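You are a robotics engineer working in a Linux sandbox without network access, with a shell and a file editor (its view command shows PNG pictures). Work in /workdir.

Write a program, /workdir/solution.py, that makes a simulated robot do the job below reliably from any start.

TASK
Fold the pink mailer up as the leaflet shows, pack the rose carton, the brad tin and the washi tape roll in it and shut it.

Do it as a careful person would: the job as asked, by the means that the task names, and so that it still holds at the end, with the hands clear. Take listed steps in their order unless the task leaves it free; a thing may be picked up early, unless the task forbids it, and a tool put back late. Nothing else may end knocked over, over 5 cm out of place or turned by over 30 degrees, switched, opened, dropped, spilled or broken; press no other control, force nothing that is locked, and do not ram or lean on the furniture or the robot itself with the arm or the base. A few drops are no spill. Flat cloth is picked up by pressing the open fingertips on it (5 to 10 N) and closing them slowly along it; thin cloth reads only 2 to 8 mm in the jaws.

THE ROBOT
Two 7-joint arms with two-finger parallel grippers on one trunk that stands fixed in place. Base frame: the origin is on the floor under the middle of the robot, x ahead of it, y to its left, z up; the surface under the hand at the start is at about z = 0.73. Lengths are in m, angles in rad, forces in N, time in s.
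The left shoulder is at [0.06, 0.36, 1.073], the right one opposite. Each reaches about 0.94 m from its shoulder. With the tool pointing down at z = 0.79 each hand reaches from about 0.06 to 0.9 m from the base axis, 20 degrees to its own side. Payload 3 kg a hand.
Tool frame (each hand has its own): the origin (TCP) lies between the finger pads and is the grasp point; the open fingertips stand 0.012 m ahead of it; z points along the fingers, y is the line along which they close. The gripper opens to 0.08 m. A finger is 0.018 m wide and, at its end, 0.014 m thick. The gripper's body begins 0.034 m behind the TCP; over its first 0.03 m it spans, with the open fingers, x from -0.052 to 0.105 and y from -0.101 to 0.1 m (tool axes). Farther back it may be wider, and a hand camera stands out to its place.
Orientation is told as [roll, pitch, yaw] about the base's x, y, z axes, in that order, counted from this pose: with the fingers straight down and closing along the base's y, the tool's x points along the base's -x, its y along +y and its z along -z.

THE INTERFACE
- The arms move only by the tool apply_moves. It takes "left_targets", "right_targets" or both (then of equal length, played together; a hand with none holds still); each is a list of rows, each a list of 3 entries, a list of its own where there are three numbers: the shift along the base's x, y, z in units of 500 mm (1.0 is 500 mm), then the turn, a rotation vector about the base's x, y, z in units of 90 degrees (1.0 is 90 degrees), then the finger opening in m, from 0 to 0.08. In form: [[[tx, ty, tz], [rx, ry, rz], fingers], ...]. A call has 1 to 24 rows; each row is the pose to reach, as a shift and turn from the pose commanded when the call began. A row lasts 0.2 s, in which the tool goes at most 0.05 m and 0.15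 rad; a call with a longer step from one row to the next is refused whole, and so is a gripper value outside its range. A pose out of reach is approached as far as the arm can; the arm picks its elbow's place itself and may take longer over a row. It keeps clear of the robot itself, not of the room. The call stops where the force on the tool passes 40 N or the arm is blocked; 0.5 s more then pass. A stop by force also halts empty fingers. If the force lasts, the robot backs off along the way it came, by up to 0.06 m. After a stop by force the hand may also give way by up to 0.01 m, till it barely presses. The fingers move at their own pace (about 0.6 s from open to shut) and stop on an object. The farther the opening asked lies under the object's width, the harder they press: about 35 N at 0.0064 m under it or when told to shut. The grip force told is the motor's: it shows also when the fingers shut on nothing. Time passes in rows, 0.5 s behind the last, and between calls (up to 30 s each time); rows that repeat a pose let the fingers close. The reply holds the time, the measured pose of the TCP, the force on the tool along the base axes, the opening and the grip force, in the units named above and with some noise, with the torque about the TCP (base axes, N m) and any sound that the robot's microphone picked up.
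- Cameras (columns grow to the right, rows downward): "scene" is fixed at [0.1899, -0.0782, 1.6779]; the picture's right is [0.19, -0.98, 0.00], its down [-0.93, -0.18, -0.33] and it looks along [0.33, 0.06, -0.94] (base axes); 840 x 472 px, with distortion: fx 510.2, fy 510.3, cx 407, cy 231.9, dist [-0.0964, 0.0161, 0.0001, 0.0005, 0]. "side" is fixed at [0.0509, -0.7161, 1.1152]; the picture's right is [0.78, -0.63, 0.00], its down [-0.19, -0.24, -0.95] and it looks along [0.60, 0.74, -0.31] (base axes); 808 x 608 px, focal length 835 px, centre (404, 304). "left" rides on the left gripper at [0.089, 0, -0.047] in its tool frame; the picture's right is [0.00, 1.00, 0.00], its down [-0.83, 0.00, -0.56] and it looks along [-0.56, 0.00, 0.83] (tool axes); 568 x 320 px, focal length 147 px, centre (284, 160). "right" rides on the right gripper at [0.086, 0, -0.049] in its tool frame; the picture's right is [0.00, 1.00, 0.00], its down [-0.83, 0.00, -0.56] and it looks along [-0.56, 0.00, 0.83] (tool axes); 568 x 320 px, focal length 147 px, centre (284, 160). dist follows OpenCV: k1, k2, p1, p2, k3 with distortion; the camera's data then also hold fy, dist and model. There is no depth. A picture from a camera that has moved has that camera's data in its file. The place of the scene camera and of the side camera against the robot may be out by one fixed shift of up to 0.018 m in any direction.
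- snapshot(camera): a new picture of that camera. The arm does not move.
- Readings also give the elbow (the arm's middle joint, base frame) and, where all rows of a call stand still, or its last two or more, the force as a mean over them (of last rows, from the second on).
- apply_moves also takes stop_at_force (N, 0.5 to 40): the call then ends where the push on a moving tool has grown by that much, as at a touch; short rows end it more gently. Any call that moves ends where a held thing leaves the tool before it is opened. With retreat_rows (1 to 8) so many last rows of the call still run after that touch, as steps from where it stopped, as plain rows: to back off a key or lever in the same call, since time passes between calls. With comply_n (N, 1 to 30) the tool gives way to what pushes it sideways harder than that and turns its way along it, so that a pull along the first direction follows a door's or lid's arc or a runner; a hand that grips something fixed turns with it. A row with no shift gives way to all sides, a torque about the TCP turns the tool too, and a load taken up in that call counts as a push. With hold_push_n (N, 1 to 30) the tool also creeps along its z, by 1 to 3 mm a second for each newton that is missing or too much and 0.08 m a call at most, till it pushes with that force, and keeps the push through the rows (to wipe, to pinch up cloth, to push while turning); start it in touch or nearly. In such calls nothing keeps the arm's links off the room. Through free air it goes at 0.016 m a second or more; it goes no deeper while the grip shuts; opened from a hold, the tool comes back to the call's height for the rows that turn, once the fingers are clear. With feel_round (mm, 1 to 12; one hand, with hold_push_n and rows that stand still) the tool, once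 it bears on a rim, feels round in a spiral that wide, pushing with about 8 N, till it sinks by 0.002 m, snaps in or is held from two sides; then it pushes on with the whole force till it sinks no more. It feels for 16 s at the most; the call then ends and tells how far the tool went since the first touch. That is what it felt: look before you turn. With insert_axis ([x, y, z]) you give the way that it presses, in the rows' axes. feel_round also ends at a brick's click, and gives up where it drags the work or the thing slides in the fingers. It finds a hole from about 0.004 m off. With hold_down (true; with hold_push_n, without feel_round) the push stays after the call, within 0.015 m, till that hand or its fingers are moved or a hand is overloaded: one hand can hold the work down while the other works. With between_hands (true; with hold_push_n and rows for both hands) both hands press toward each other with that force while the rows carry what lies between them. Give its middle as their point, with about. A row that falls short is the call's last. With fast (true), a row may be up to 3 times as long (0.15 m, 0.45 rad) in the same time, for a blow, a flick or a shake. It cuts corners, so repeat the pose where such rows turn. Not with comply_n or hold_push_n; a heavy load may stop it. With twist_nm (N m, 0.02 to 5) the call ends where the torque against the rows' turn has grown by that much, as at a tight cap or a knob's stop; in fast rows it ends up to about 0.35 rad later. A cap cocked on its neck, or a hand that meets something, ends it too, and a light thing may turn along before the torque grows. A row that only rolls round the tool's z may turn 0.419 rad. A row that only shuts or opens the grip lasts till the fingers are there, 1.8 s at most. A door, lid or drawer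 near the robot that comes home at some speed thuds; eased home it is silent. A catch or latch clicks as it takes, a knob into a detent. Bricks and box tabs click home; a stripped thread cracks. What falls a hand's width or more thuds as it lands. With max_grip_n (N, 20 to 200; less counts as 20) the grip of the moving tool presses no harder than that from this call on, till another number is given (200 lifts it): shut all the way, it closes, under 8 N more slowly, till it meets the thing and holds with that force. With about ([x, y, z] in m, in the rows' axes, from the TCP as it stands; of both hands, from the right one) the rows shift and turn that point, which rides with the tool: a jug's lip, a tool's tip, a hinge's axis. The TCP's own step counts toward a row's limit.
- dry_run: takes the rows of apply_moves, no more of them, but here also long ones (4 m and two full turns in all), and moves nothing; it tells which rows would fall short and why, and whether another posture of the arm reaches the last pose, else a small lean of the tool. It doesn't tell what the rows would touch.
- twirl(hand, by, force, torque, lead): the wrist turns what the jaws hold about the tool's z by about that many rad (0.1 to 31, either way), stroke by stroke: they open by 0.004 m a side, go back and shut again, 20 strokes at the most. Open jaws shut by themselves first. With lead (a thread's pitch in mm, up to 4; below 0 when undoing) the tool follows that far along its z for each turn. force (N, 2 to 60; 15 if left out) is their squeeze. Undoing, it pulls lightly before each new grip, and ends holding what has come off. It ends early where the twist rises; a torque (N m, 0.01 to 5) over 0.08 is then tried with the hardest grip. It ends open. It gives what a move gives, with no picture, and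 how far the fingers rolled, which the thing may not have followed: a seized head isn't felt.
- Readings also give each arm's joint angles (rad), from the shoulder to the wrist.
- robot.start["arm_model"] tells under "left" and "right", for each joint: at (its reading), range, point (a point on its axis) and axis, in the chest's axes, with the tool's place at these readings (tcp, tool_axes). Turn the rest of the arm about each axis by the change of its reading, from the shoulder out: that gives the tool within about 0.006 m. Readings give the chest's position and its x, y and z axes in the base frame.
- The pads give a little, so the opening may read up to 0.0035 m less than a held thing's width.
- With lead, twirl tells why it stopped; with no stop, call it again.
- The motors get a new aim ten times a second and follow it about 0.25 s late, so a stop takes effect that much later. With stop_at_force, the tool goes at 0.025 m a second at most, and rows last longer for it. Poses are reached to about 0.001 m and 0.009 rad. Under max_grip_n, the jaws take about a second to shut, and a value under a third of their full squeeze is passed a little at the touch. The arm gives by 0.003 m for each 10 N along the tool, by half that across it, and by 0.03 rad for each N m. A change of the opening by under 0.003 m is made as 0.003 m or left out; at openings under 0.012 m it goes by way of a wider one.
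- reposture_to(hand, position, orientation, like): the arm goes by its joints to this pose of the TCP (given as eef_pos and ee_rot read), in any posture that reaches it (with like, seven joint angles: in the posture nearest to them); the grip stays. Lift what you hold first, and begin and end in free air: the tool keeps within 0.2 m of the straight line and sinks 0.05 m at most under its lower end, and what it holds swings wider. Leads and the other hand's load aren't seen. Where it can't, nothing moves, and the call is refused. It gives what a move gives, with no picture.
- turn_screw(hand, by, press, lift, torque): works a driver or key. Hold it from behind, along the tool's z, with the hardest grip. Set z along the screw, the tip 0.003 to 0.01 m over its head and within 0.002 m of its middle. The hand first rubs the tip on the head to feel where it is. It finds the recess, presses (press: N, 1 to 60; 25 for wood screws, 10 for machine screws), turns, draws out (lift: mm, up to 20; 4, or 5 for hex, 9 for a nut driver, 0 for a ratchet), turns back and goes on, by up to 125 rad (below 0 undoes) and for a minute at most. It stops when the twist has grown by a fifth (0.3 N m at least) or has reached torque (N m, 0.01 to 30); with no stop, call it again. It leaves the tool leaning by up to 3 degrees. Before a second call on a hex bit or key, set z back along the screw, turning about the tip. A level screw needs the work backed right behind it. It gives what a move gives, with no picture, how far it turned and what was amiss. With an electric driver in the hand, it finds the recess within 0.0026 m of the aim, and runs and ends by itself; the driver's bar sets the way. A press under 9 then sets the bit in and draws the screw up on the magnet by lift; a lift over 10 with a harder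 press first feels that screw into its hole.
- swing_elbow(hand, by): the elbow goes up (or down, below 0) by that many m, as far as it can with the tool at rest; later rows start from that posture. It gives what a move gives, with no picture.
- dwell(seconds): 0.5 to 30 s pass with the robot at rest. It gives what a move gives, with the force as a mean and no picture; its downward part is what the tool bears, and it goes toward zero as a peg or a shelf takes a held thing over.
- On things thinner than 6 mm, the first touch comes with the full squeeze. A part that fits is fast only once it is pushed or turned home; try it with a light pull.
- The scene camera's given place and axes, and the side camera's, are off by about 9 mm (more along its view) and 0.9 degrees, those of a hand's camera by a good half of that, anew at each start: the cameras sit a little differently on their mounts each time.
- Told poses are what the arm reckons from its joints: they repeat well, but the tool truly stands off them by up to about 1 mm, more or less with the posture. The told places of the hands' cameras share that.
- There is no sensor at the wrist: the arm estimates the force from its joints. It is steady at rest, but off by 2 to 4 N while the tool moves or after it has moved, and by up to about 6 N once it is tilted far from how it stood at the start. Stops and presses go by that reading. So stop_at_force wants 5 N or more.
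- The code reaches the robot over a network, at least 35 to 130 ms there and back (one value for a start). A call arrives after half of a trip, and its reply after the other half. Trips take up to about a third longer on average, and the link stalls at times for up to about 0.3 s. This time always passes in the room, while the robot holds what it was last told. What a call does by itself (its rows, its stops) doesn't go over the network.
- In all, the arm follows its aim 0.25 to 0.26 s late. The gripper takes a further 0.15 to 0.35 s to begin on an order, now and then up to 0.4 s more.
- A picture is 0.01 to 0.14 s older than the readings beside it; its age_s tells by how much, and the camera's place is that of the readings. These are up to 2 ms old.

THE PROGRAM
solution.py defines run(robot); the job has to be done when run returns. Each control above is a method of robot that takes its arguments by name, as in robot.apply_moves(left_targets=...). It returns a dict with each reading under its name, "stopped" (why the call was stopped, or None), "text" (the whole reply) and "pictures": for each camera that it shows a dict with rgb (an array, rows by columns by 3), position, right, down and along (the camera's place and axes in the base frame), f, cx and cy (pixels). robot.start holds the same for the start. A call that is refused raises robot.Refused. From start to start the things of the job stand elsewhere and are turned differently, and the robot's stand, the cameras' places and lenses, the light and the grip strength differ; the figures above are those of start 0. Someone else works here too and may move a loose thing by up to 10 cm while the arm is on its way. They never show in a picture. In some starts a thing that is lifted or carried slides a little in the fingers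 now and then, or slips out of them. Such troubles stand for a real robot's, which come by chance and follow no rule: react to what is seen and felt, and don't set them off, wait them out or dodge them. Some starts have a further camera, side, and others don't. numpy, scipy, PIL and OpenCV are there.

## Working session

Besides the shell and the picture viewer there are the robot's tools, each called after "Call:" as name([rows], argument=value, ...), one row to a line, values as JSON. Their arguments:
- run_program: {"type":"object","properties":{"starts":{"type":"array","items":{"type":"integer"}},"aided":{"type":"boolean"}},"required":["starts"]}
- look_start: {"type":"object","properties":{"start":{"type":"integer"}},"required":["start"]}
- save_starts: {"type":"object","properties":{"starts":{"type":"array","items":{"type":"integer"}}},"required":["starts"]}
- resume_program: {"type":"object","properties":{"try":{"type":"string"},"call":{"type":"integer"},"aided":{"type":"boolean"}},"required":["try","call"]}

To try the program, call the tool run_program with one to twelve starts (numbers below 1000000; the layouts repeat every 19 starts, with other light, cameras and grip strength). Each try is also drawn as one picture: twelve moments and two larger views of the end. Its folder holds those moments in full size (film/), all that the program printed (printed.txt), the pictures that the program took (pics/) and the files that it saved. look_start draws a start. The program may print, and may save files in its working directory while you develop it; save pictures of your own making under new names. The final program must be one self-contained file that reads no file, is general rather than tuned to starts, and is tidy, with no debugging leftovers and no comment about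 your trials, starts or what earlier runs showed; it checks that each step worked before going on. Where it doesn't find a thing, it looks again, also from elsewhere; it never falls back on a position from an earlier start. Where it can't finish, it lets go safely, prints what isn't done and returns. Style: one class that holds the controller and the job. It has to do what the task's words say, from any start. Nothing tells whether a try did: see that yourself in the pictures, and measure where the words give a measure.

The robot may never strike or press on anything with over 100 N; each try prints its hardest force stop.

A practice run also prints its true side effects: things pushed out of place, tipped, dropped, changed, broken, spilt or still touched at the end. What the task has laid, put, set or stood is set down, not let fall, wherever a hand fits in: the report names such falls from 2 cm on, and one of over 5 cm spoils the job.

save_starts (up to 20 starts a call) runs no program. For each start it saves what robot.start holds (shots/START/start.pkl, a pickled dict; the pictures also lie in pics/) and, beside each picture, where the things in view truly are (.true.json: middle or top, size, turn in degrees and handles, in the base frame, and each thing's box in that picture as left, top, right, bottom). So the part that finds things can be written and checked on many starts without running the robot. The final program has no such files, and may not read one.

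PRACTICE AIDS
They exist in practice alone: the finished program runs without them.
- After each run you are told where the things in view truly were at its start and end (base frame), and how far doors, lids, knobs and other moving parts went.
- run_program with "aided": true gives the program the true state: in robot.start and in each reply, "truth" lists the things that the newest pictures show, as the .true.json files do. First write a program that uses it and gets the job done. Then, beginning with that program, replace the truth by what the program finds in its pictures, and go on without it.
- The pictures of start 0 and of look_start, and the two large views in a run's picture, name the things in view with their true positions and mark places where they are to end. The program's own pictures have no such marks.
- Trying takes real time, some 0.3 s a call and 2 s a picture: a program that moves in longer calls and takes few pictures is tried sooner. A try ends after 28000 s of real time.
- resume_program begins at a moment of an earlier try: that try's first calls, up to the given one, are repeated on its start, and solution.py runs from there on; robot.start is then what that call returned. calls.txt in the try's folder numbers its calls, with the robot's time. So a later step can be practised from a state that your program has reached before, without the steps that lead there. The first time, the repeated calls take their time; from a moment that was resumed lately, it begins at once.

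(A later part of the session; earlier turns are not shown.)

View /workdir/start0/pics/000_scene.png

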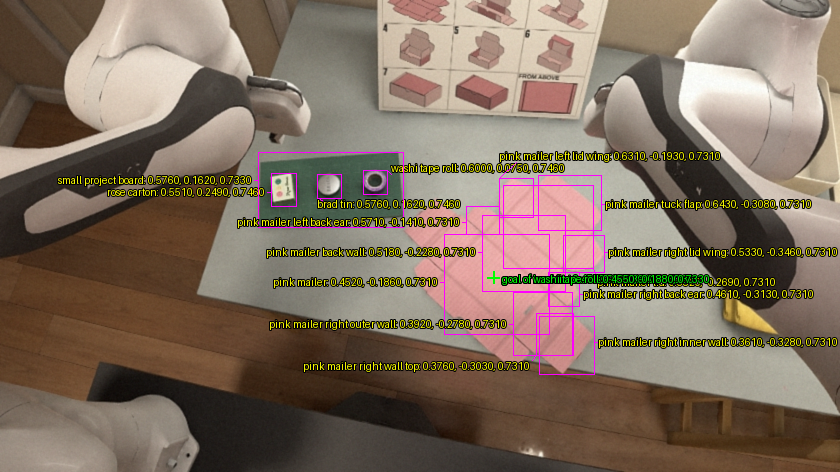

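```bash
cd /workdir; sed -n '/== #302/,$p' runs/062_start3/log.txt | cut -c1-260 | head -120
```

```text
== #302 t=457 roll the right wall in
  #306 t=458 carry 0.1s q=0.79  [ 495. -176.  -92.] tilt 1 moved [ 0.7  2.7 -0.6] err [-0.2 -2.9  1. ] |  | 
   peek roll_side_in:1035 #313 [ 0.2  2.9 -1. ] 0 fro 86 LFear 86 LBear 82 Lout 41 RFear 93 RBear 104 Rout 91 Rtop 68 Rinn 24 [-0.  3.  9.] [-0. -4.  4.]
   peek roll_side_in:1036 #317 [ 0.2  2.9 -1. ] 0 fro 87 bac 70 LFear 86 LBear 82 Lout 41 RFear 90 RBear 103 Rout 90 Rtop 69 Rinn 20 [0. 4. 9.] [-2. -1.  2.]
  #324 t=476 square_walls 0.1s q=0.75  [ 494. -174.  -90.]  moved [-0.8  4.9  1. ] err [ 1.1 -1.6  0.2] | fro 80 bac 70 | RFear 89+7 RBear 100-5
   peek square_walls:999 #335 [-0.1  0.6 -1.2] 0 fro 93 LFear 88 LBear 88 Lout 41 RFear 89 RBear 89 Rout 89 Rtop 72 Rinn 18 [-2.  1. 16.] [-1. -1.  1.]
   #336 force [18.  2.] [roll_side_in:1041 square_walls:1001]
   #338 STOP stopped in row 10 (right hand): the held thing left the tool; the commanded pose is now the measured one [roll_side_in:1043]
   peek roll_side_in:1043 #342 [-0.1  0.6 -1.2] 0 fro 92 LFear 92 LBear 91 Lout 41 RFear 90 RBear 90 Rout 90 Rtop 69 Rinn 111 [ 0.  2. 15.] [-0.  3. -0.]
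   #348 heard: click
  #365 t=527 roll_side_in 0.1s q=0.88  [ 495. -175.  -91.]  moved [-0.1  0.6 -1.2] err [-0.6 -0.1  0.5] |  | LBear 86-5
== #365 t=527 roll the left wall in
  #370 t=530 hold_front 0.1s q=0.72  [ 495. -175.  -91.]  moved [ 0.6  0.1 -0.5] err [-0.7  0.4  0.4] | fro 91 | 
  #377 t=536 carry 1.0s q=0.66  [ 495. -259.  -90.] tilt 2 moved [ 0.  1. -0.] err [-0.   1.3  0.6] |  | 
   peek roll_side_in:1035 #384 [ 0.  -2.3 -0.6] 0 fro 88 LFear 90 LBear 90 Lout 90 Ltop 79 Linn 10 RFear 89 RBear 89 Rout 90 Rtop 90 Rinn 89 [1. 3. 4.] [-0. -1. 12.]
   peek roll_side_in:1036 #388 [ 0.  -2.3 -0.6] 0 fro 88 LFear 90 LBear 90 Lout 90 Ltop 79 Linn 8 RFear 89 RBear 89 Rout 90 Rtop 90 Rinn 89 [1. 0. 2.] [-0. -1. 11.]
   peek roll_side_in:1043 #393 [ 0.  -1.3 -0.6] 0 fro 88 LFear 90 LBear 90 Lout 90 Ltop 70 Linn 108 RFear 89 RBear 89 Rout 90 Rtop 90 Rinn 89 [-2. -5.  3.] [ 0.  0. 11.]
   #403 force [27. 11.] [roll_side_in:1044 seat:1025 press_down:251]
   #404 STOP stopped in row 1 (left hand): the held thing left the tool; the commanded pose is now the measured one [roll_side_in:1044 seat:1026]
   #405 heard: click
  #416 t=580 roll_side_in 1.1s q=0.57  [ 495. -259.  -90.] tilt 1 moved [ 0.  -1.3 -0.6] err [-0.1  3.3  0.6] |  | 
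     OVERRIDE
  #420 t=584 carry 1.0s q=0.59  [ 480. -176.  -90.] tilt 1 moved [ 0. -1.  0.] err [0.  4.4 0.4] |  | 
     OVERRIDE
== #423 t=590 pack the rose carton
  #428 spot 480 {'roll': [-0.9, 0.3, -54.0], 'carton': [266.0, -261.9, -10.0], 'tin': [-1.0, -1.7, -54.0]} missing []
     OVERRIDE
  #433 spot 150 {'carton': [1.5, 2.7, 0.0], 'tin': [-14.7, 2.3, -54.0]} missing []
     OVERRIDE
   peek pack:1108 #441 [-1.  0.  0.] 0 fro 89 bac 90 lid -44 LFear 89 LBear 89 Lout 90 Ltop 91 Linn 89 Rtop 90 Rinn 89 [-0.  1.  0.] [-1. -1. -1.]
  #444 t=610 pack 0.1s q=0.80  [ 479. -176.  -90.]  moved [-1.  0.  0.] err [ 2.7  1.1 -0.1] |  | 
   peek pack:1112 #448 [-2.7 -1.1  0.1] 0 fro 89 bac 90 lid -44 LFear 89 LBear 89 Lout 90 Ltop 91 Linn 89 RBear 89 Rtop 90 Rinn 89 [ 1. -0.  1.] [-1. -1. -1.]
   peek pack:1113 #452 [-1.7 -0.1  0.1] 0 fro 89 bac 90 lid -44 LFear 89 LBear 89 Lout 90 Ltop 91 Linn 89 RBear 89 Rout 90 Rinn 89 [2. 2. 2.] [-1. -1. -1.]
   peek pack:1115 #456 [-1.7 -1.1  0.1] 0 fro 89 bac 90 lid -44 LFear 89 LBear 89 Lout 90 Ltop 91 Linn 89 Rtop 90 [-0.  1. -0.] [-1. -1. -2.]
   peek pack:1117 #460 [-1.7 -1.1  0.1] 0 fro 89 bac 90 lid -44 LBear 89 Lout 90 Linn 89 RFear 89 RBear 89 Rout 90 Rtop 90 Rinn 89 [ 1. -0.  0.] [-0.  0. -1.]
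   peek pack:1118 #464 [-1.7 -0.1  0.1] 0 fro 89 bac 90 LFear 89 LBear 89 Lout 90 Ltop 91 Linn 89 RBear 89 Rout 90 Rtop 90 Rinn 89 [ 1. -0.  3.] [-0.  0. -1.]
   peek pack:1119 #468 [-1.7 -0.1  0.1] 0 fro 89 bac 90 lid -44 Ltop 91 Linn 89 RBear 89 Rout 90 Rtop 90 Rinn 89 [-3.  0.  0.] [-0.  0. -1.]
  #475 t=629 check_contents 0.1s q=0.85  [ 480. -175.  -90.]  moved [-1.7 -0.1  0.1] err [ 0.3  0.4 -0.5] |  | 
  #477 spot 200 {'tin': [-131.6, -328.2, -54.0]} missing ['rose carton']
     OVERRIDE
== #477 t=629 pack the brad tin
  #482 spot 480 {'roll': [-0.7, 0.0, -54.0], 'carton': [227.1, 79.3, 50.0], 'tin': [-0.8, -1.9, -54.0]} missing []
     OVERRIDE
  #487 spot 150 {'roll': [-12.5, 5.0, -54.0], 'carton': [28.3, 291.0, 155.0]} missing ['brad tin']
     OVERRIDE
   peek pack:1108 #495 [-0.3 -0.4  0.5] 0 fro 89 bac 90 lid -44 Ltop 91 Linn 89 RFear 89 RBear 89 Rout 90 Rtop 90 Rinn 89 [0. 1. 2.] [-1. -1. -0.]
  #498 t=649 pack 0.1s q=0.81  [ 480. -175.  -90.]  moved [-0.3 -0.4  0.5] err [ 1.5  0.7 -0.4] |  | 
   peek pack:1112 #502 [-1.5 -0.7  0.4] 0 fro 89 bac 90 lid -44 LBear 89 Ltop 91 Linn 89 RFear 89 RBear 89 Rout 90 Rtop 90 Rinn 89 [1. 0. 3.] [-1. -1. -0.]
   peek pack:1113 #506 [-1.5 -0.7  0.4] 0 fro 89 bac 90 lid -44 LBear 89 Ltop 91 Linn 89 RFear 89 RBear 89 Rout 90 Rtop 90 Rinn 89 [-1.  2.  6.] [-1. -1. -0.]
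   peek pack:1115 #510 [-1.5 -0.7  0.4] 0 fro 89 bac 90 lid -44 Ltop 91 RFear 89 RBear 89 Rout 90 Rtop 90 Rinn 89 [ 0. -1.  0.] [-1. -1.  0.]
  #517 t=663 check_contents 0.1s q=0.83  [ 480. -175.  -90.]  moved [-1.5 -0.7  0.4] err [ 0.1  0.3 -0.5] |  | 
  #519 spot 200 {'carton': [11.4, -62.6, 0.0], 'tin': [-102.4, 21.9, -59.0]} missing []
     OVERRIDE
== #519 t=663 pack the washi tape roll
  #524 spot 480 {'roll': [-0.8, 0.1, -54.0], 'carton': [227.8, 78.6, 50.0], 'tin': [220.0, 279.6, -59.0]} missing []
     OVERRIDE
  #529 spot 150 {'roll': [0.8, 0.7, -54.0], 'carton': [152.5, 205.5, 55.0]} missing []
     OVERRIDE
   peek pack:1108 #537 [-0.1 -0.3  0.5] 0 fro 89 bac 90 lid -44 LFear 89 Lout 90 Ltop 91 Linn 89 RFear 89 Rout 90 Rtop 90 Rinn 89 [-0.  1.  1.] [-0. -1.  0.]
  #540 t=682 pack 0.1s q=0.84  [ 480. -175.  -90.]  moved [-0.1 -0.3  0.5] err [ 1.5  0.4 -0.4] |  | 
   peek pack:1112 #544 [-1.5 -0.4  0.4] 0 fro 89 bac 90 LFear 89 Lout 90 Ltop 91 Linn 89 RFear 89 RBear 89 Rout 90 Rtop 90 Rinn 89 [ 0. -0.  3.] [-0. -2. -0.]
   peek pack:1113 #548 [-1.5 -0.4  0.4] 0 fro 89 bac 90 LFear 89 Lout 90 Ltop 91 Linn 89 RFear 89 RBear 89 Rout 90 Rtop 90 Rinn 89 [-0. -0.  1.] [-0. -2. -0.]
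   peek pack:1115 #552 [-1.5 -0.4  0.4] 0 fro 89 bac 90 lid -44 LFear 89 Lout 90 Ltop 91 Linn 89 RFear 89 RBear 89 Rout 90 Rtop 90 Rinn 89 [2. 1. 2.] [-0. -2.  0.]
  #559 t=695 check_contents 0.1s q=0.86  [ 480. -175.  -90.]  moved [-1.5 -0.4  0.4] err [ 0.2  0.2 -0.5] |  | 
  #561 spot 200 {'roll': [-1.1, -0.7, -53.0], 'carton': [-1.6, -59.1, 150.0], 'tin': [-102.2, 22.7, -59.0]} missing []
     OVERRIDE
== #561 t=695 fold the flaps
  #594 t=771 fold_flaps 0.2s q=0.81  [ 478. -171.  -91.]  moved [-2.2  3.8 -0.5] err [-0.1 -0.8 -0.2] | Lwin 94 Rwin 104 | Lwin 94+6
== #594 t=771 shut the lid
  #601 t=781 shut_lid 0.1s q=0.76  [ 478. -171.  -91.]  moved [0.1 0.8 0.2] err [-0.8  2.  -0.7] |  | 
   peek shut_lid:1216 #610 [ 0.8 -2.   0.7] 0 fro 90 bac 90 lid -37 tuc 38 LFear 89 LBear 89 Lwin 94 Lout 90 Ltop 94 Linn 86 Rwin 104 [ 2.  0. 14.] [-1.  0.  1.]
   peek shut_lid:1217 #614 [ 0.8 -2.   0.7] 0 fro 90 bac 91 lid 45 tuc 38 LFear 89 LBear 90 Lwin 94 Lout 90 Ltop 95 Linn 84 Rwin 103 [ 2. -0. 13.] [1. 0. 1.]
   peek shut_lid:1218 #618 [-1.2 -3.  -1.3] 0 fro 90 bac 91 lid 44 tuc 38 LFear 89 LBear 90 Lwin 94 Lout 90 Ltop 95 Linn 84 Rwin 103 [ 2.  0. 11.] [ 0. -0.  1.]
   peek shut_lid:1220 #622 [ 1.8 -3.   0.7] 0 fro 90 bac 89 lid 57 tuc 99 LFear 89 LBear 89 Lwin 94 Lout 90 Ltop 95 Linn 84 Rwin 103 [ 2.  1. 11.] [-4. -3.  2.]
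   peek shut_lid:1221 #626 [ 1.8 -3.   0.7] 0 fro 90 bac 90 lid 63 tuc 101 LFear 89 LBear 89 Lwin 94 Lout 90 Ltop 95 Linn 84 Rwin 103 [ 2.  1. 11.] [-0. -1. 25.]
   peek shut_lid:1222 #630 [ 1.8 -3.   0.7] 0 fro 90 bac 91 lid 74 tuc 55 LFear 89 LBear 89 Lwin 94 Lout 90 Ltop 95 Linn 84 Rwin 103 [ 2.  2. 13.] [ 0. -0.  2.]
   peek shut_lid:1223 #634 [ 1.8 -2.   0.7] 0 fro 90 bac 91 lid 74 tuc 55 LFear 89 LBear 89 Lwin 94 Lout 90 Ltop 95 Linn 84 Rwin 103 [1. 2. 0.] [-0.  0.  1.]
   peek shut_lid:1224 #638 [ 1.8 -3.   0.7] 0 fro 90 bac 91 lid 74 tuc 55 LFear 89 LBear 89 Lwin 94 Lout 90 Ltop 95 Linn 84 Rwin 103 [ 2. -1. -1.] [ 0. -1.  1.]
   peek shut_lid:1225 #642 [ 2.8 -2.   2.7] 0 fro 90 bac 92 lid 85 tuc 47 LFear 89 LBear 90 Lwin 94 Lout 90 Ltop 95 Linn 84 Rwin 103 [ 2.  1. -1.] [ 0. -1.  4.]
   peek shut_lid:1229 #651 [ 2.8 -2.   2.7] 0 fro 91 bac 91 lid 84 tuc 43 LFear 89 LBear 90 Lwin 94 Lout 90 Ltop 95 Linn 84 Rwin 103 [ 2.  0. -2.] [-1. -2. -0.]
  #659 t=828 shut_lid 1.1s q=0.68  [ 474. -169.  -86.]  moved [-3.2  0.   5.7] err [-0.2  1.5 -0.4] |  | tuc 43+46 Ltop 95-4 Linn 84+4
     OVERRIDE
  #666 t=839 shut_lid 0.1s q=0.88  [ 474. -169.  -86.]  moved [ 0.2 -1.5  0.4] err [-0.3  2.  -0.4] |  | 
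   peek shut_lid:1216 #674 [ 0.3 -2.   0.4] 0 fro 91 bac 91 lid 49 tuc 43 LFear 89 LBear 89 Lwin 94 Lout 90 Ltop 95 Linn 84 Rwin 103 [ 3.  2. 14.] [-1.  0.  1.]
   peek shut_lid:1217 #678 [ 0.3 -2.   0.4] 0 fro 91 bac 91 lid 49 tuc 43 LFear 89 LBear 89 Lwin 94 Lout 90 Ltop 95 Linn 84 Rwin 103 [ 3.  2. 13.] [-1. -1.  1.]
   peek shut_lid:1218 #682 [ 0.3 -2.   0.4] 0 fro 91 bac 91 lid 49 tuc 43 LFear 89 LBear 89 Lwin 94 Lout 90 Ltop 95 Linn 84 Rwin 103 [ 3.  1. 11.] [-1. -1.  0.]
   peek shut_lid:1220 #686 [ 1.3 -2.   0.4] 0 fro 91 bac 88 lid 61 tuc 96 LFear 89 LBear 89 Lwin 94 Lout 90 Ltop 95 Linn 84 Rwin 103 [ 3.  1. 11.] [-3. -2. -0.]
   #687 force [11. 27.] [shut_lid:1221]
   peek shut_lid:1221 #690 [ 1.3 -2.   0.4] 0 fro 91 bac 89 lid 64 tuc 97 LFear 89 LBear 89 Lwin 94 Lout 90 Ltop 95 Linn 84 Rwin 103 [ 3.  1. 11.] [-2. -1. 27.]
   peek shut_lid:1222 #694 [ 1.3 -2.   0.4] 0 fro 89 bac 91 lid 75 tuc 55 LFear 89 LBear 89 Lwin 94 Lout 90 Ltop 95 Linn 84 Rwin 103 [ 3.  1. 12.] [-0.  0.  0.]
   peek shut_lid:1223 #698 [ 1.3 -2.   0.4] 0 fro 89 bac 91 lid 75 tuc 55 LFear 89 LBear 89 Lwin 94 Lout 90 Ltop 95 Linn 84 Rwin 103 [ 2. -0. -0.] [-1.  0.  0.]
   peek shut_lid:1224 #702 [ 1.3 -2.   0.4] 0 fro 89 bac 91 lid 75 tuc 55 LFear 89 LBear 89 Lwin 94 Lout 90 Ltop 95 Linn 84 Rwin 103 [ 2.  0. -1.] [-0.  0. -0.]
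   peek shut_lid:1225 #706 [ 2.3 -1.   3.4] 0 fro 90 bac 92 lid 86 tuc 45 LFear 89 LBear 90 Lwin 94 Lout 90 Ltop 95 Linn 84 Rwin 103 [ 2.  2. -0.] [0. 0. 5.]
   peek shut_lid:1229 #715 [ 1.3 -1.   3.4] 0 fro 91 bac 91 lid 84 tuc 44 LFear 89 LBear 90 Lwin 94 Lout 90 Ltop 95 Linn 84 Rwin 103 [ 3.  3. -1.] [-1. -2.  0.]
  #723 t=883 shut_lid 0.1s q=0.69  [ 473. -168.  -83.]  moved [-0.7 -1.   3.4] err [-0.4  2.1  0.3] |  | tuc 44+45
     OVERRIDE
  #730 t=894 shut_lid 0.1s q=0.88  [ 473. -168.  -83.]  moved [0. 0. 0.] err [-0.6  1.8  0.1] |  | 
   peek shut_lid:1216 #740 [ 0.6 -1.8 -0.1] 0 fro 91 bac 91 lid 51 tuc 44 LFear 89 LBear 89 Lwin 94 Lout 90 Ltop 95 Linn 84 Rwin 103 [ 2.  2. 14.] [-1. -0.  1.]
   peek shut_lid:1217 #744 [ 0.6 -1.8 -0.1] 0 fro 91 bac 91 lid 51 tuc 44 LFear 89 LBear 89 Lwin 94 Lout 90 Ltop 95 Linn 84 Rwin 103 [ 2.  2. 14.] [-0. -0. -0.]
   peek shut_lid:1218 #748 [ 0.6 -1.8 -0.1] 0 fro 91 bac 91 lid 51 tuc 44 LFear 89 LBear 89 Lwin 94 Lout 90 Ltop 95 Linn 84 Rwin 103 [ 2.  2. 13.] [-0. -0. -0.]
   peek shut_lid:1220 #752 [ 3.6 -0.8  0.9] 0 fro 91 bac 88 lid 62 tuc 93 LFear 89 LBear 89 Lwin 94 Lout 90 Ltop 95 Linn 84 Rwin 103 [ 1.  1. 13.] [-4. -3.  2.]
   peek shut_lid:1221 #756 [6.6 1.2 2.9] 0 fro 91 bac 88 lid 77 tuc 83 LFear 89 LBear 89 Lwin 94 Lout 90 Ltop 95 Linn 84 Rwin 103 [ 1.  1. 12.] [-3. -3.  2.]
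   peek shut_lid:1222 #760 [6.6 1.2 2.9] 0 fro 91 bac 91 lid 76 tuc 55 LFear 89 LBear 89 Lwin 94 Lout 90 Ltop 95 Linn 84 Rwin 103 [ 2.  0. 13.] [-0. -1.  1.]
   peek shut_lid:1223 #764 [6.6 1.2 2.9] 0 fro 91 bac 91 lid 76 tuc 55 LFear 89 LBear 89 Lwin 94 Lout 90 Ltop 95 Linn 84 Rwin 103 [ 2.  1. -1.] [-1. -1.  1.]
   peek shut_lid:1224 #768 [6.6 1.2 2.9] 0 fro 91 bac 91 lid 76 tuc 55 LFear 89 LBear 89 Lwin 94 Lout 90 Ltop 95 Linn 84 Rwin 103 [2. 0. 0.] [ 0. -1.  1.]
   peek shut_lid:1225 #772 [5.6 1.2 3.9] 0 fro 91 bac 91 lid 86 tuc 48 LFear 89 LBear 89 Lwin 94 Lout 90 Ltop 95 Linn 84 Rwin 103 [3. 0. 0.] [ 0. -1.  3.]
   peek shut_lid:1229 #781 [4.6 1.2 3.9] 0 fro 91 bac 91 lid 84 tuc 44 LFear 89 LBear 90 Lwin 94 Lout 90 Ltop 95 Linn 84 Rwin 103 [-1.  2. -2.] [-1. -2. -1.]
  #789 t=940 shut_lid 0.2s q=0.76  [ 476. -164.  -78.]  moved [3.6 2.2 4.9] err [-1.3  1.  -0.5] |  | tuc 44+7
     OVERRIDE
  #796 t=951 shut_lid 0.1s q=0.88  [ 476. -164.  -78.]  moved [ 1.3 -1.   0.5] err [-1.   2.  -0.4] |  | 
   peek shut_lid:1216 #805 [ 1.  -2.   0.4] 0 fro 91 bac 91 lid 51 tuc 44 LFear 89 LBear 89 Lwin 94 Lout 90 Ltop 95 Linn 84 Rwin 103 [ 1.  0. 12.] [-1. -0.  1.]
   peek shut_lid:1217 #809 [ 1.  -2.   0.4] 0 fro 91 bac 91 lid 51 tuc 44 LFear 89 LBear 89 Lwin 94 Lout 90 Ltop 95 Linn 84 Rwin 103 [ 1. -1. 11.] [-1.  1. -0.]
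   peek shut_lid:1218 #813 [ 1.  -2.   0.4] 0 fro 91 bac 91 lid 51 tuc 44 LFear 89 LBear 89 Lwin 94 Lout 90 Ltop 95 Linn 84 Rwin 103 [ 1.  0. 10.] [-0.  0. -0.]
   peek shut_lid:1220 #817 [6.  1.  2.4] 0 fro 91 bac 88 lid 63 tuc 87 LFear 89 LBear 89 Lwin 94 Lout 90 Ltop 95 Linn 84 Rwin 103 [ 1. -0. 10.] [-3. -2.  2.]
   peek shut_lid:1221 #821 [7.  1.  3.4] 0 fro 91 bac 88 lid 78 tuc 82 LFear 90 LBear 89 Lwin 94 Lout 90 Ltop 95 Linn 84 Rwin 103 [ 1.  1. 10.] [-4. -2.  3.]
   peek shut_lid:1222 #825 [7.  1.  3.4] 0 fro 91 bac 91 lid 75 tuc 55 LFear 89 LBear 89 Lwin 94 Lout 90 Ltop 95 Linn 84 Rwin 103 [ 1.  1. 10.] [-0. -1.  0.]
   peek shut_lid:1223 #829 [7.  1.  3.4] 0 fro 91 bac 91 lid 75 tuc 55 LFear 89 LBear 89 Lwin 94 Lout 90 Ltop 95 Linn 84 Rwin 103 [-1.  1. -2.] [-1.  0.  0.]
   peek shut_lid:1224 #833 [7.  1.  3.4] 0 fro 91 bac 91 lid 75 tuc 55 LFear 89 LBear 89 Lwin 94 Lout 90 Ltop 95 Linn 84 Rwin 103 [ 2.  1. -1.] [-0. -1.  1.]
   peek shut_lid:1225 #837 [7.  2.  4.4] 0 fro 91 bac 91 lid 86 tuc 47 LFear 89 LBear 89 Lwin 94 Lout 90 Ltop 95 Linn 84 Rwin 103 [ 0.  2. -0.] [ 0. -2.  4.]
   peek shut_lid:1229 #846 [5.  2.  4.4] 0 fro 91 bac 91 lid 84 tuc 44 LFear 89 LBear 90 Lwin 94 Lout 90 Ltop 95 Linn 84 Rwin 103 [ 3.  2. -0.] [ 1. -3.  1.]
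```

```bash
cd /workdir; cat dev/shut.py; grep -n "def presshold" -A28 dev/stages.py; grep -n "def side\b" -A60 dev/stages.py | head -120
```

```text
def lidk(l, k):
    Rl, t = frames({'back': 90.5, 'lid': l - .5})['lid']; return Rl @ (k[0] + V(0, 104.4, 1.5)) + t, Rl @ k[1], k[2]
def side_R(t): return np.c_[V(cosd(t), -sind(t), 0), V(0, 0, 1), V(-sind(t), -cosd(t), 0)]
def wing_pinch(e, o, back=0):
    Q = ry(-e); R = side_R(66); return V(72, 0, 0) + Q @ (V(31, 62, 0) - back * R[:, 2]), Q @ R, o
def wing_push(x, h, o): R = side_R(66); return V(x, 62, h) - R @ V(-8.7, o / 2, 11.7), R, o
def wing_edge(e, out=0): return wing_push(73.5 + 42 * cosd(e) + out, 42 * sind(e) - I(e, [47, 90], [5, 10]), 46)
def tuck_pinch(e, o, back=0):
    Q = rx(e); R = side_R(0); return V(20, 99.6, 0) + Q @ V(0, 38 + back, 0), Q @ R, o
def tuck_push(d, h, o): R = side_R(0); return V(20, d, h) - R @ V(0, o / 2, 12), R, o
def tuck_edge(e, out=0): return tuck_push(101 + 46 * cosd(e) + out, 46 * sind(e) - I(e, [47, 90], [6, 9]), 50)
def flaps(s):
    N = ('lid', 'tuck flap', 'left lid wing', 'right lid wing'); s.snap('scene'); s.boxpose(); l0 = s.T['pink mailer lid']['now']
    def Lk(l, k): return W(s, -1, lidk(l, k))
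    def Rk(l, k): return W(s, 1, lidk(l, k))
    def log(t, *c): s.ang(t, ['scene', *c], *N); print('    ', np.round(s.force('left')), np.round(s.force('right')), s.last['left_opening'], s.last['right_opening'])
    def post(h, k): s.post(h, k[0], k[1], 45, k[2])
    post('left', Lk(l0, wing_pinch(0, 50, 70))); s.path(left=[Lk(l0, wing_pinch(0, 50))], step=.02); s.snap('left')
    hold = wing_pinch(0, 0); s.path(left=[Lk(l0, wing_pinch(0, o)) for o in (35, 22, 12, 0, 0, 0)] + [Lk(-15, hold)]); log('held')
    post('right', Rk(-15, tuck_pinch(0, 40, 60))); s.path(right=[Rk(-15, tuck_pinch(0, o)) for o in (40, 25, 12, 0, 0, 0)], step=.02)
    E = list(np.linspace(0, 84, 12)[1:]) + [70, 56, 42]; Ls = [I(e, [0, 84], [-15, -40]) for e in E]
    s.path(left=[Lk(l, hold) for l in Ls], right=[Rk(l, tuck_pinch(e, 0)) for l, e in zip(Ls, E)]); l = Ls[-1]
    s.path(right=[Rk(l, tuck_pinch(42, o)) for o in (15, 25, 25)] + [Rk(l, tuck_pinch(42, 25, 40))], step=.02); log('tuck creased', 'right')
    l = -35; p, R, o = Rk(l, wing_pinch(0, 40, 70)); s.path(right=[(s.cmd['right'][0] + s.B @ V(.1, 0, 0), None, None)]); s.path(left=[Lk(l, hold)]); post('right', (p, R, o))
    def wing(h, K):
        s.path(**{h: [K(l, wing_pinch(e, 0)) for e in list(np.linspace(0, 75, 10)[1:]) + [62, 49, 36]] + [K(l, wing_pinch(36, o)) for o in (15, 25, 25)] + [K(l, wing_pinch(36, 25, 36))]}, step=.02); log('wing creased', h)
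        s.path(**{h: [K(l, wing_edge(35, 22))]}, step=.02); s.path(**{h: [K(l, wing_edge(35, 3))]}, step=.008); s.snap(h)
        s.path(**{h: [K(l, wing_edge(e)) for e in np.linspace(35, 94, 10)]}); log('wing 94')
        s.path(**{h: [K(l, wing_push(*x)) for x in ((62, 30, 40), (54, 26, 32), (46, 20, 24), (42, 14, 17), (42, 8, 10))] + [K(l, wing_push(42, 6.5, 8)[:2] + (0,))] * 3}, step=.005); log('wing flat')
    s.path(right=[Rk(l, wing_pinch(0, o)) for o in (40, 25, 12, 0, 0, 0)], step=.02); wing('right', Rk); wing('left', Lk)
    def both(ks, **kw): s.path(left=[Lk(*k) for k in ks], right=[Rk(*k) for k in ks], **kw)
    both([(l, wing_push(42, o - 3, o)) for o in (20, 30, 42, 56)] + [(l, wing_push(100, 53, 56))], step=.012); log('rest', 'left', 'right')
    s.path(left=[(s.cmd['left'][0] + s.B @ V(-.06, 0, .05), None, None)], right=[(s.cmd['right'][0] + s.B @ V(.06, 0, .05), None, None)])
def pin(z, X=79, o=22, Y=-25, t=78): R = ry(t) @ R0; return V(X, Y, z) - R @ V(-8.7, 0, 11.7), R, o
def corner(l, o, rel=-52, d=56, off=0, X=-25):
    R = rx(rel) @ side_R(0); return lidk(l, (V(X, d, -1.5 - off) - R @ V(0, -o / 2, 12), R, o))
def shove(l, d=0, off=0, X=-25):
    d += I(l, [-32, 0], [94, 84]); R = rx(I(l, [-32, 0, 46], [-8, -38, -86])) @ side_R(0); return lidk(l, (V(X, d, -1.5 - off) - R @ V(0, 14, 12), R, 0))
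def wedge(l, e, a=29, d=68):
    v = V(99.6 + a * cosd(e) + 1.5 * sind(e) - d, a * sind(e) - 1.5 * cosd(e) + 1.5); return corner(l, np.hypot(*v), -np.degrees(np.arctan2(v[0], v[1])), d)
def shut(s):
    N = ('lid', 'tuck flap', 'left lid wing', 'right lid wing'); s.snap('scene'); s.boxpose(); l0 = s.T['pink mailer lid']['now']
    def log(t, *c): s.ang(t, ['scene', *c], *N); print('    ', np.round(s.force('left')), np.round(s.force('right')), s.last['right_eef_pos'][2])
    def L(*k, **kw):
        if s.path(left=[W(s, -1, x) for x in k], **kw)['stopped']: raise SystemError('stop')
    def Rr(*k, **kw):
        lc = list(s.cmd['left']); rep = s.path(right=[W(s, 1, x) for x in k], **kw)
        if 'heard' in rep['text']: s.tail(rep)
        if rep['stopped']:
            log('stopped', 'left', 'right')
            if 'held thing' not in rep['stopped']: raise SystemError('stop')
            s.sync('left'); s.path(left=[lc], step=.002); s.path(right=[W(s, 1, k[-1])], step=.004)
    k = corner; s.go('right', s.cmd['right'][0] + V(0, 0, .1))
    p, Q, o = W(s, 1, shove(l0, 8, 10, 170)); s.post('right', p, Q, 45, o); log('over')
    p, Q, o = W(s, -1, pin(110, 140)); s.post('left', p, Q, 40, o)
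    L(pin(72), step=.03); s.snap('left'); L(pin(58), step=.005); f0 = s.force('left')
    for d in range(0, 9):
        L(pin(56 - d)); f = s.force('left') - f0
        if f[2] > 11: break
    log('pin %d' % d, 'left')
    Rr(shove(l0, 8, 10), shove(l0, 0, 8), step=.03); log('on', 'right')
    Rr(*[shove(l) for l in np.linspace(l0, 46, 16)]); log('46', 'right', 'left')
    Rr(k(46, 0, -92, 70), k(46, 30, -94, 69), k(46, 58, -92, 68), k(46, 60, -82, 68), wedge(46, 36)); log('over', 'right', 'left')
    for e0, e1 in ((38, 75), (75, 108)): Rr(*[wedge(I(e, [38, 108], [46, 54]), e) for e in np.linspace(e0, e1, 8)]); log('e%d' % e1, 'left')
    Rr(*[wedge(l, 108) for l in np.linspace(54, 70, 8)[1:]]); log('70', 'left'); p, Q, o = wedge(70, 108)
    Rr(k(71, 44, -44, 68), k(72, 50, -56, 68), k(74, 50, -72, 68), k(75, 50, -84, 68)); log('open', 'left')
    L(pin(58), step=.004); L(pin(62, 110), step=.01); log('unpinned', 'left')
    Rr(k(76, 48, -96, 68), k(78, 30, -98, 68), k(80, 12, -96, 68), k(84, 12, -93, 68)); log('84', 'left'); f0 = s.force('right')
    for d in range(-4, 16, 2):
        p, Q, o = k(90, 12, -90, 68); Rr((p - V(0, 0, d), Q, o)); f = s.force('right') - f0; s.ang('%d %s' % (d, np.round(f)), ['left'], *N)
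        if f[2] > 15: break
    log('pressed'); Rr((p + V(0, 0, 10), Q, o), step=.004); Rr((p + V(0, 0, 120), Q, o)); L(pin(130, 160)); log('end', 'left', 'right')
    s.take(s.r.dwell(seconds=20)); log('later', 'left', 'right')
def pack(s):
    h = 'left'
    for name, w, a, b, off, tilt in (('rose carton', 40, (-21, 14), (-23, 20), -8, 8), ('brad tin', 44, (22, 16), (23, 26), -3, 8), ('washi tape roll', 44, (4, -23), (5, -14), -5, 0)):
        s.snap('scene'); s.boxpose(); t = s.T[name]; c = V(*t['centre']); Rl = rx(tilt) @ rz(90) @ R0; yb = np.degrees(np.arctan2(s.B[1, 0], s.B[0, 0]))
        yaw = yb + ((t['yaw'] + 90 - yb + 90) % 180 - 90) if 'carton' in name else yb
        Q = rz(yaw); R = Q @ Rl; tipz = .736 + .0115; p = V(c[0], c[1], tipz) + Q @ V(0, off, 0) / 1000 - R[:, 2] * .012
        s.post(h, p + V(0, 0, .09), R, 25, .065); s.go(h, p + V(0, 0, .03)); s.go(h, p, step=.01); s.path(left=[(p, R, 0)] * 2, max_grip_n=20); print('grip', s.last['left_opening'], s.last['left_grasp_force'])
        s.go(h, p + V(0, 0, .1), step=.03)
        def k(c, z, o=0): return Wh(s, h, (V(c[0], c[1] + off, z) - Rl[:, 2] * 12, Rl, o))
        s.path(left=[k(a, 110), k(a, 30)], step=.03); s.path(left=[k(a, 17), k(b, 16.5), k(b, 15.2)], step=.004); s.show('set', [h]); s.path(left=[k(b, 15.2, w + 4)] * 3 + [k(b, 100, w + 4)], step=.02)
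        if 'carton' in name:
            def q(x, z): return Wh(s, h, (V(x, b[1] - 2, z) - Rl[:, 2] * 12, Rl, 0))
            s.path(left=[q(22, 60), q(22, 15)], step=.02); s.go(h, *q(-4.5, 15), step=.005); s.path(left=[q(6, 15), q(6, 100)], step=.03)
        s.snap(h); print(name, [np.round((V(*s.T[n]['centre']) - s.c) @ s.B * 1000) for n in ('rose carton', 'brad tin', 'washi tape roll')], s.T[name]['yaw'], s.T['pink mailer']['centre'])
    s.path(left=[s.cmd[h]], max_grip_n=200); s.go(h, s.P(-220, 0, 200))
164:def presshold(s, g, wf=71, wb=66):
165-    h = 'left' if g > 0 else 'right'; R = ry(-20) @ R0
166-    def c1(w): return 51.5 + 51 * cosd(w) - 22 * sind(w), 1.5 + 51 * sind(w) + 22 * cosd(w)
167-    def k(t, dz, X=-85):
168-        (yf, zf), (yb, zb) = c1(wf + (90 - wf) * t), c1(wb + (90 - wb) * t)
169-        return W(s, g, (V(X, (yb - yf) / 2, (zf + zb) / 2 + dz) - R @ V(0, 0, 12), R, min(80, 80 + yf + yb - c1(wf)[0] - c1(wb)[0])))
170-    p, Q, o = k(0, 80); s.post(h, p, Q, 45, o); s.go(h, *k(0, 10), step=.03); s.go(h, *k(0, 2), step=.004); f0 = s.force(h)
171-    for d in range(0, 10):
172-        s.go(h, *k(0, -d)); f = s.force(h) - f0
173-        if f[2] > 10: break
174-    s.ang('press %d %s' % (d, np.round(f, 1)), ['scene', h], 'back wall', 'front wall')
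175-    s.path(**{h: [k(t, -d, I(t, [0, .45], [-85, -76.5])) for t in np.linspace(0, 1.08, 13)[1:]]}); s.ang('closed', ['scene', h], 'back wall', 'front wall', 'left back ear', 'left front ear', 'left outer wall'); s.show('', [h])
176-def Wh(s, h, k): return (s.P(*k[0]), s.B @ k[1], k[2] / 1000)
177-def pack(s):
178-    h = 'left'
179-    for name, w, X, Y, off, tilt in (('rose carton', 40, -23, 21, -8, 8), ('brad tin', 44, 22, 24, 0, 8), ('washi tape roll', 44, -1, -20, 0, 0)):
180-        s.snap('scene'); s.boxpose(); t = s.T[name]; print(t); c = V(*t['centre']); Rl = rx(tilt) @ rz(90) @ R0; yb = np.degrees(np.arctan2(s.B[1, 0], s.B[0, 0]))
181-        yaw = yb + ((t['yaw'] + 90 - yb + 90) % 180 - 90) if 'carton' in name else yb
182-        Q = rz(yaw); R = Q @ Rl; tipz = .736 + .0115; p = V(c[0], c[1], tipz) + Q @ V(0, off, 0) / 1000 - R[:, 2] * .012
183-        s.post(h, p + V(0, 0, .09), R, 25, .065); s.go(h, p + V(0, 0, .03)); s.go(h, p, step=.01); s.path(left=[(p, R, 0)] * 2, max_grip_n=20); print('grip', s.last['left_opening'], s.last['left_grasp_force'])
184-        s.go(h, p + V(0, 0, .1), step=.03)
185-        def k(z, o=0): return Wh(s, h, (V(X, Y + off, z) - Rl[:, 2] * 12, Rl, o))
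186-        s.path(left=[k(110), k(30)], step=.03); s.go(h, *k(15.2), step=.004); s.show('set', [h]); s.path(left=[k(15.2, w + 4)] * 3 + [k(100, w + 4)], step=.02)
187-        if 'carton' in name:
188-            def q(x, z): return Wh(s, h, (V(x, Y - 4, z) - Rl[:, 2] * 12, Rl, 0))
189-            s.path(left=[q(22, 60), q(22, 15)], step=.02); s.go(h, *q(-11, 15), step=.005); s.path(left=[q(0, 15), q(0, 100)], step=.03)
190-        s.snap(h); print(name, np.round((V(*s.T[name]['centre']) - s.c) @ s.B * 1000), s.T[name]['yaw'], s.T['pink mailer']['centre'])
191-    s.path(left=[s.cmd[h]], max_grip_n=200)
192-def fold_tuck(s, g, l0):
```

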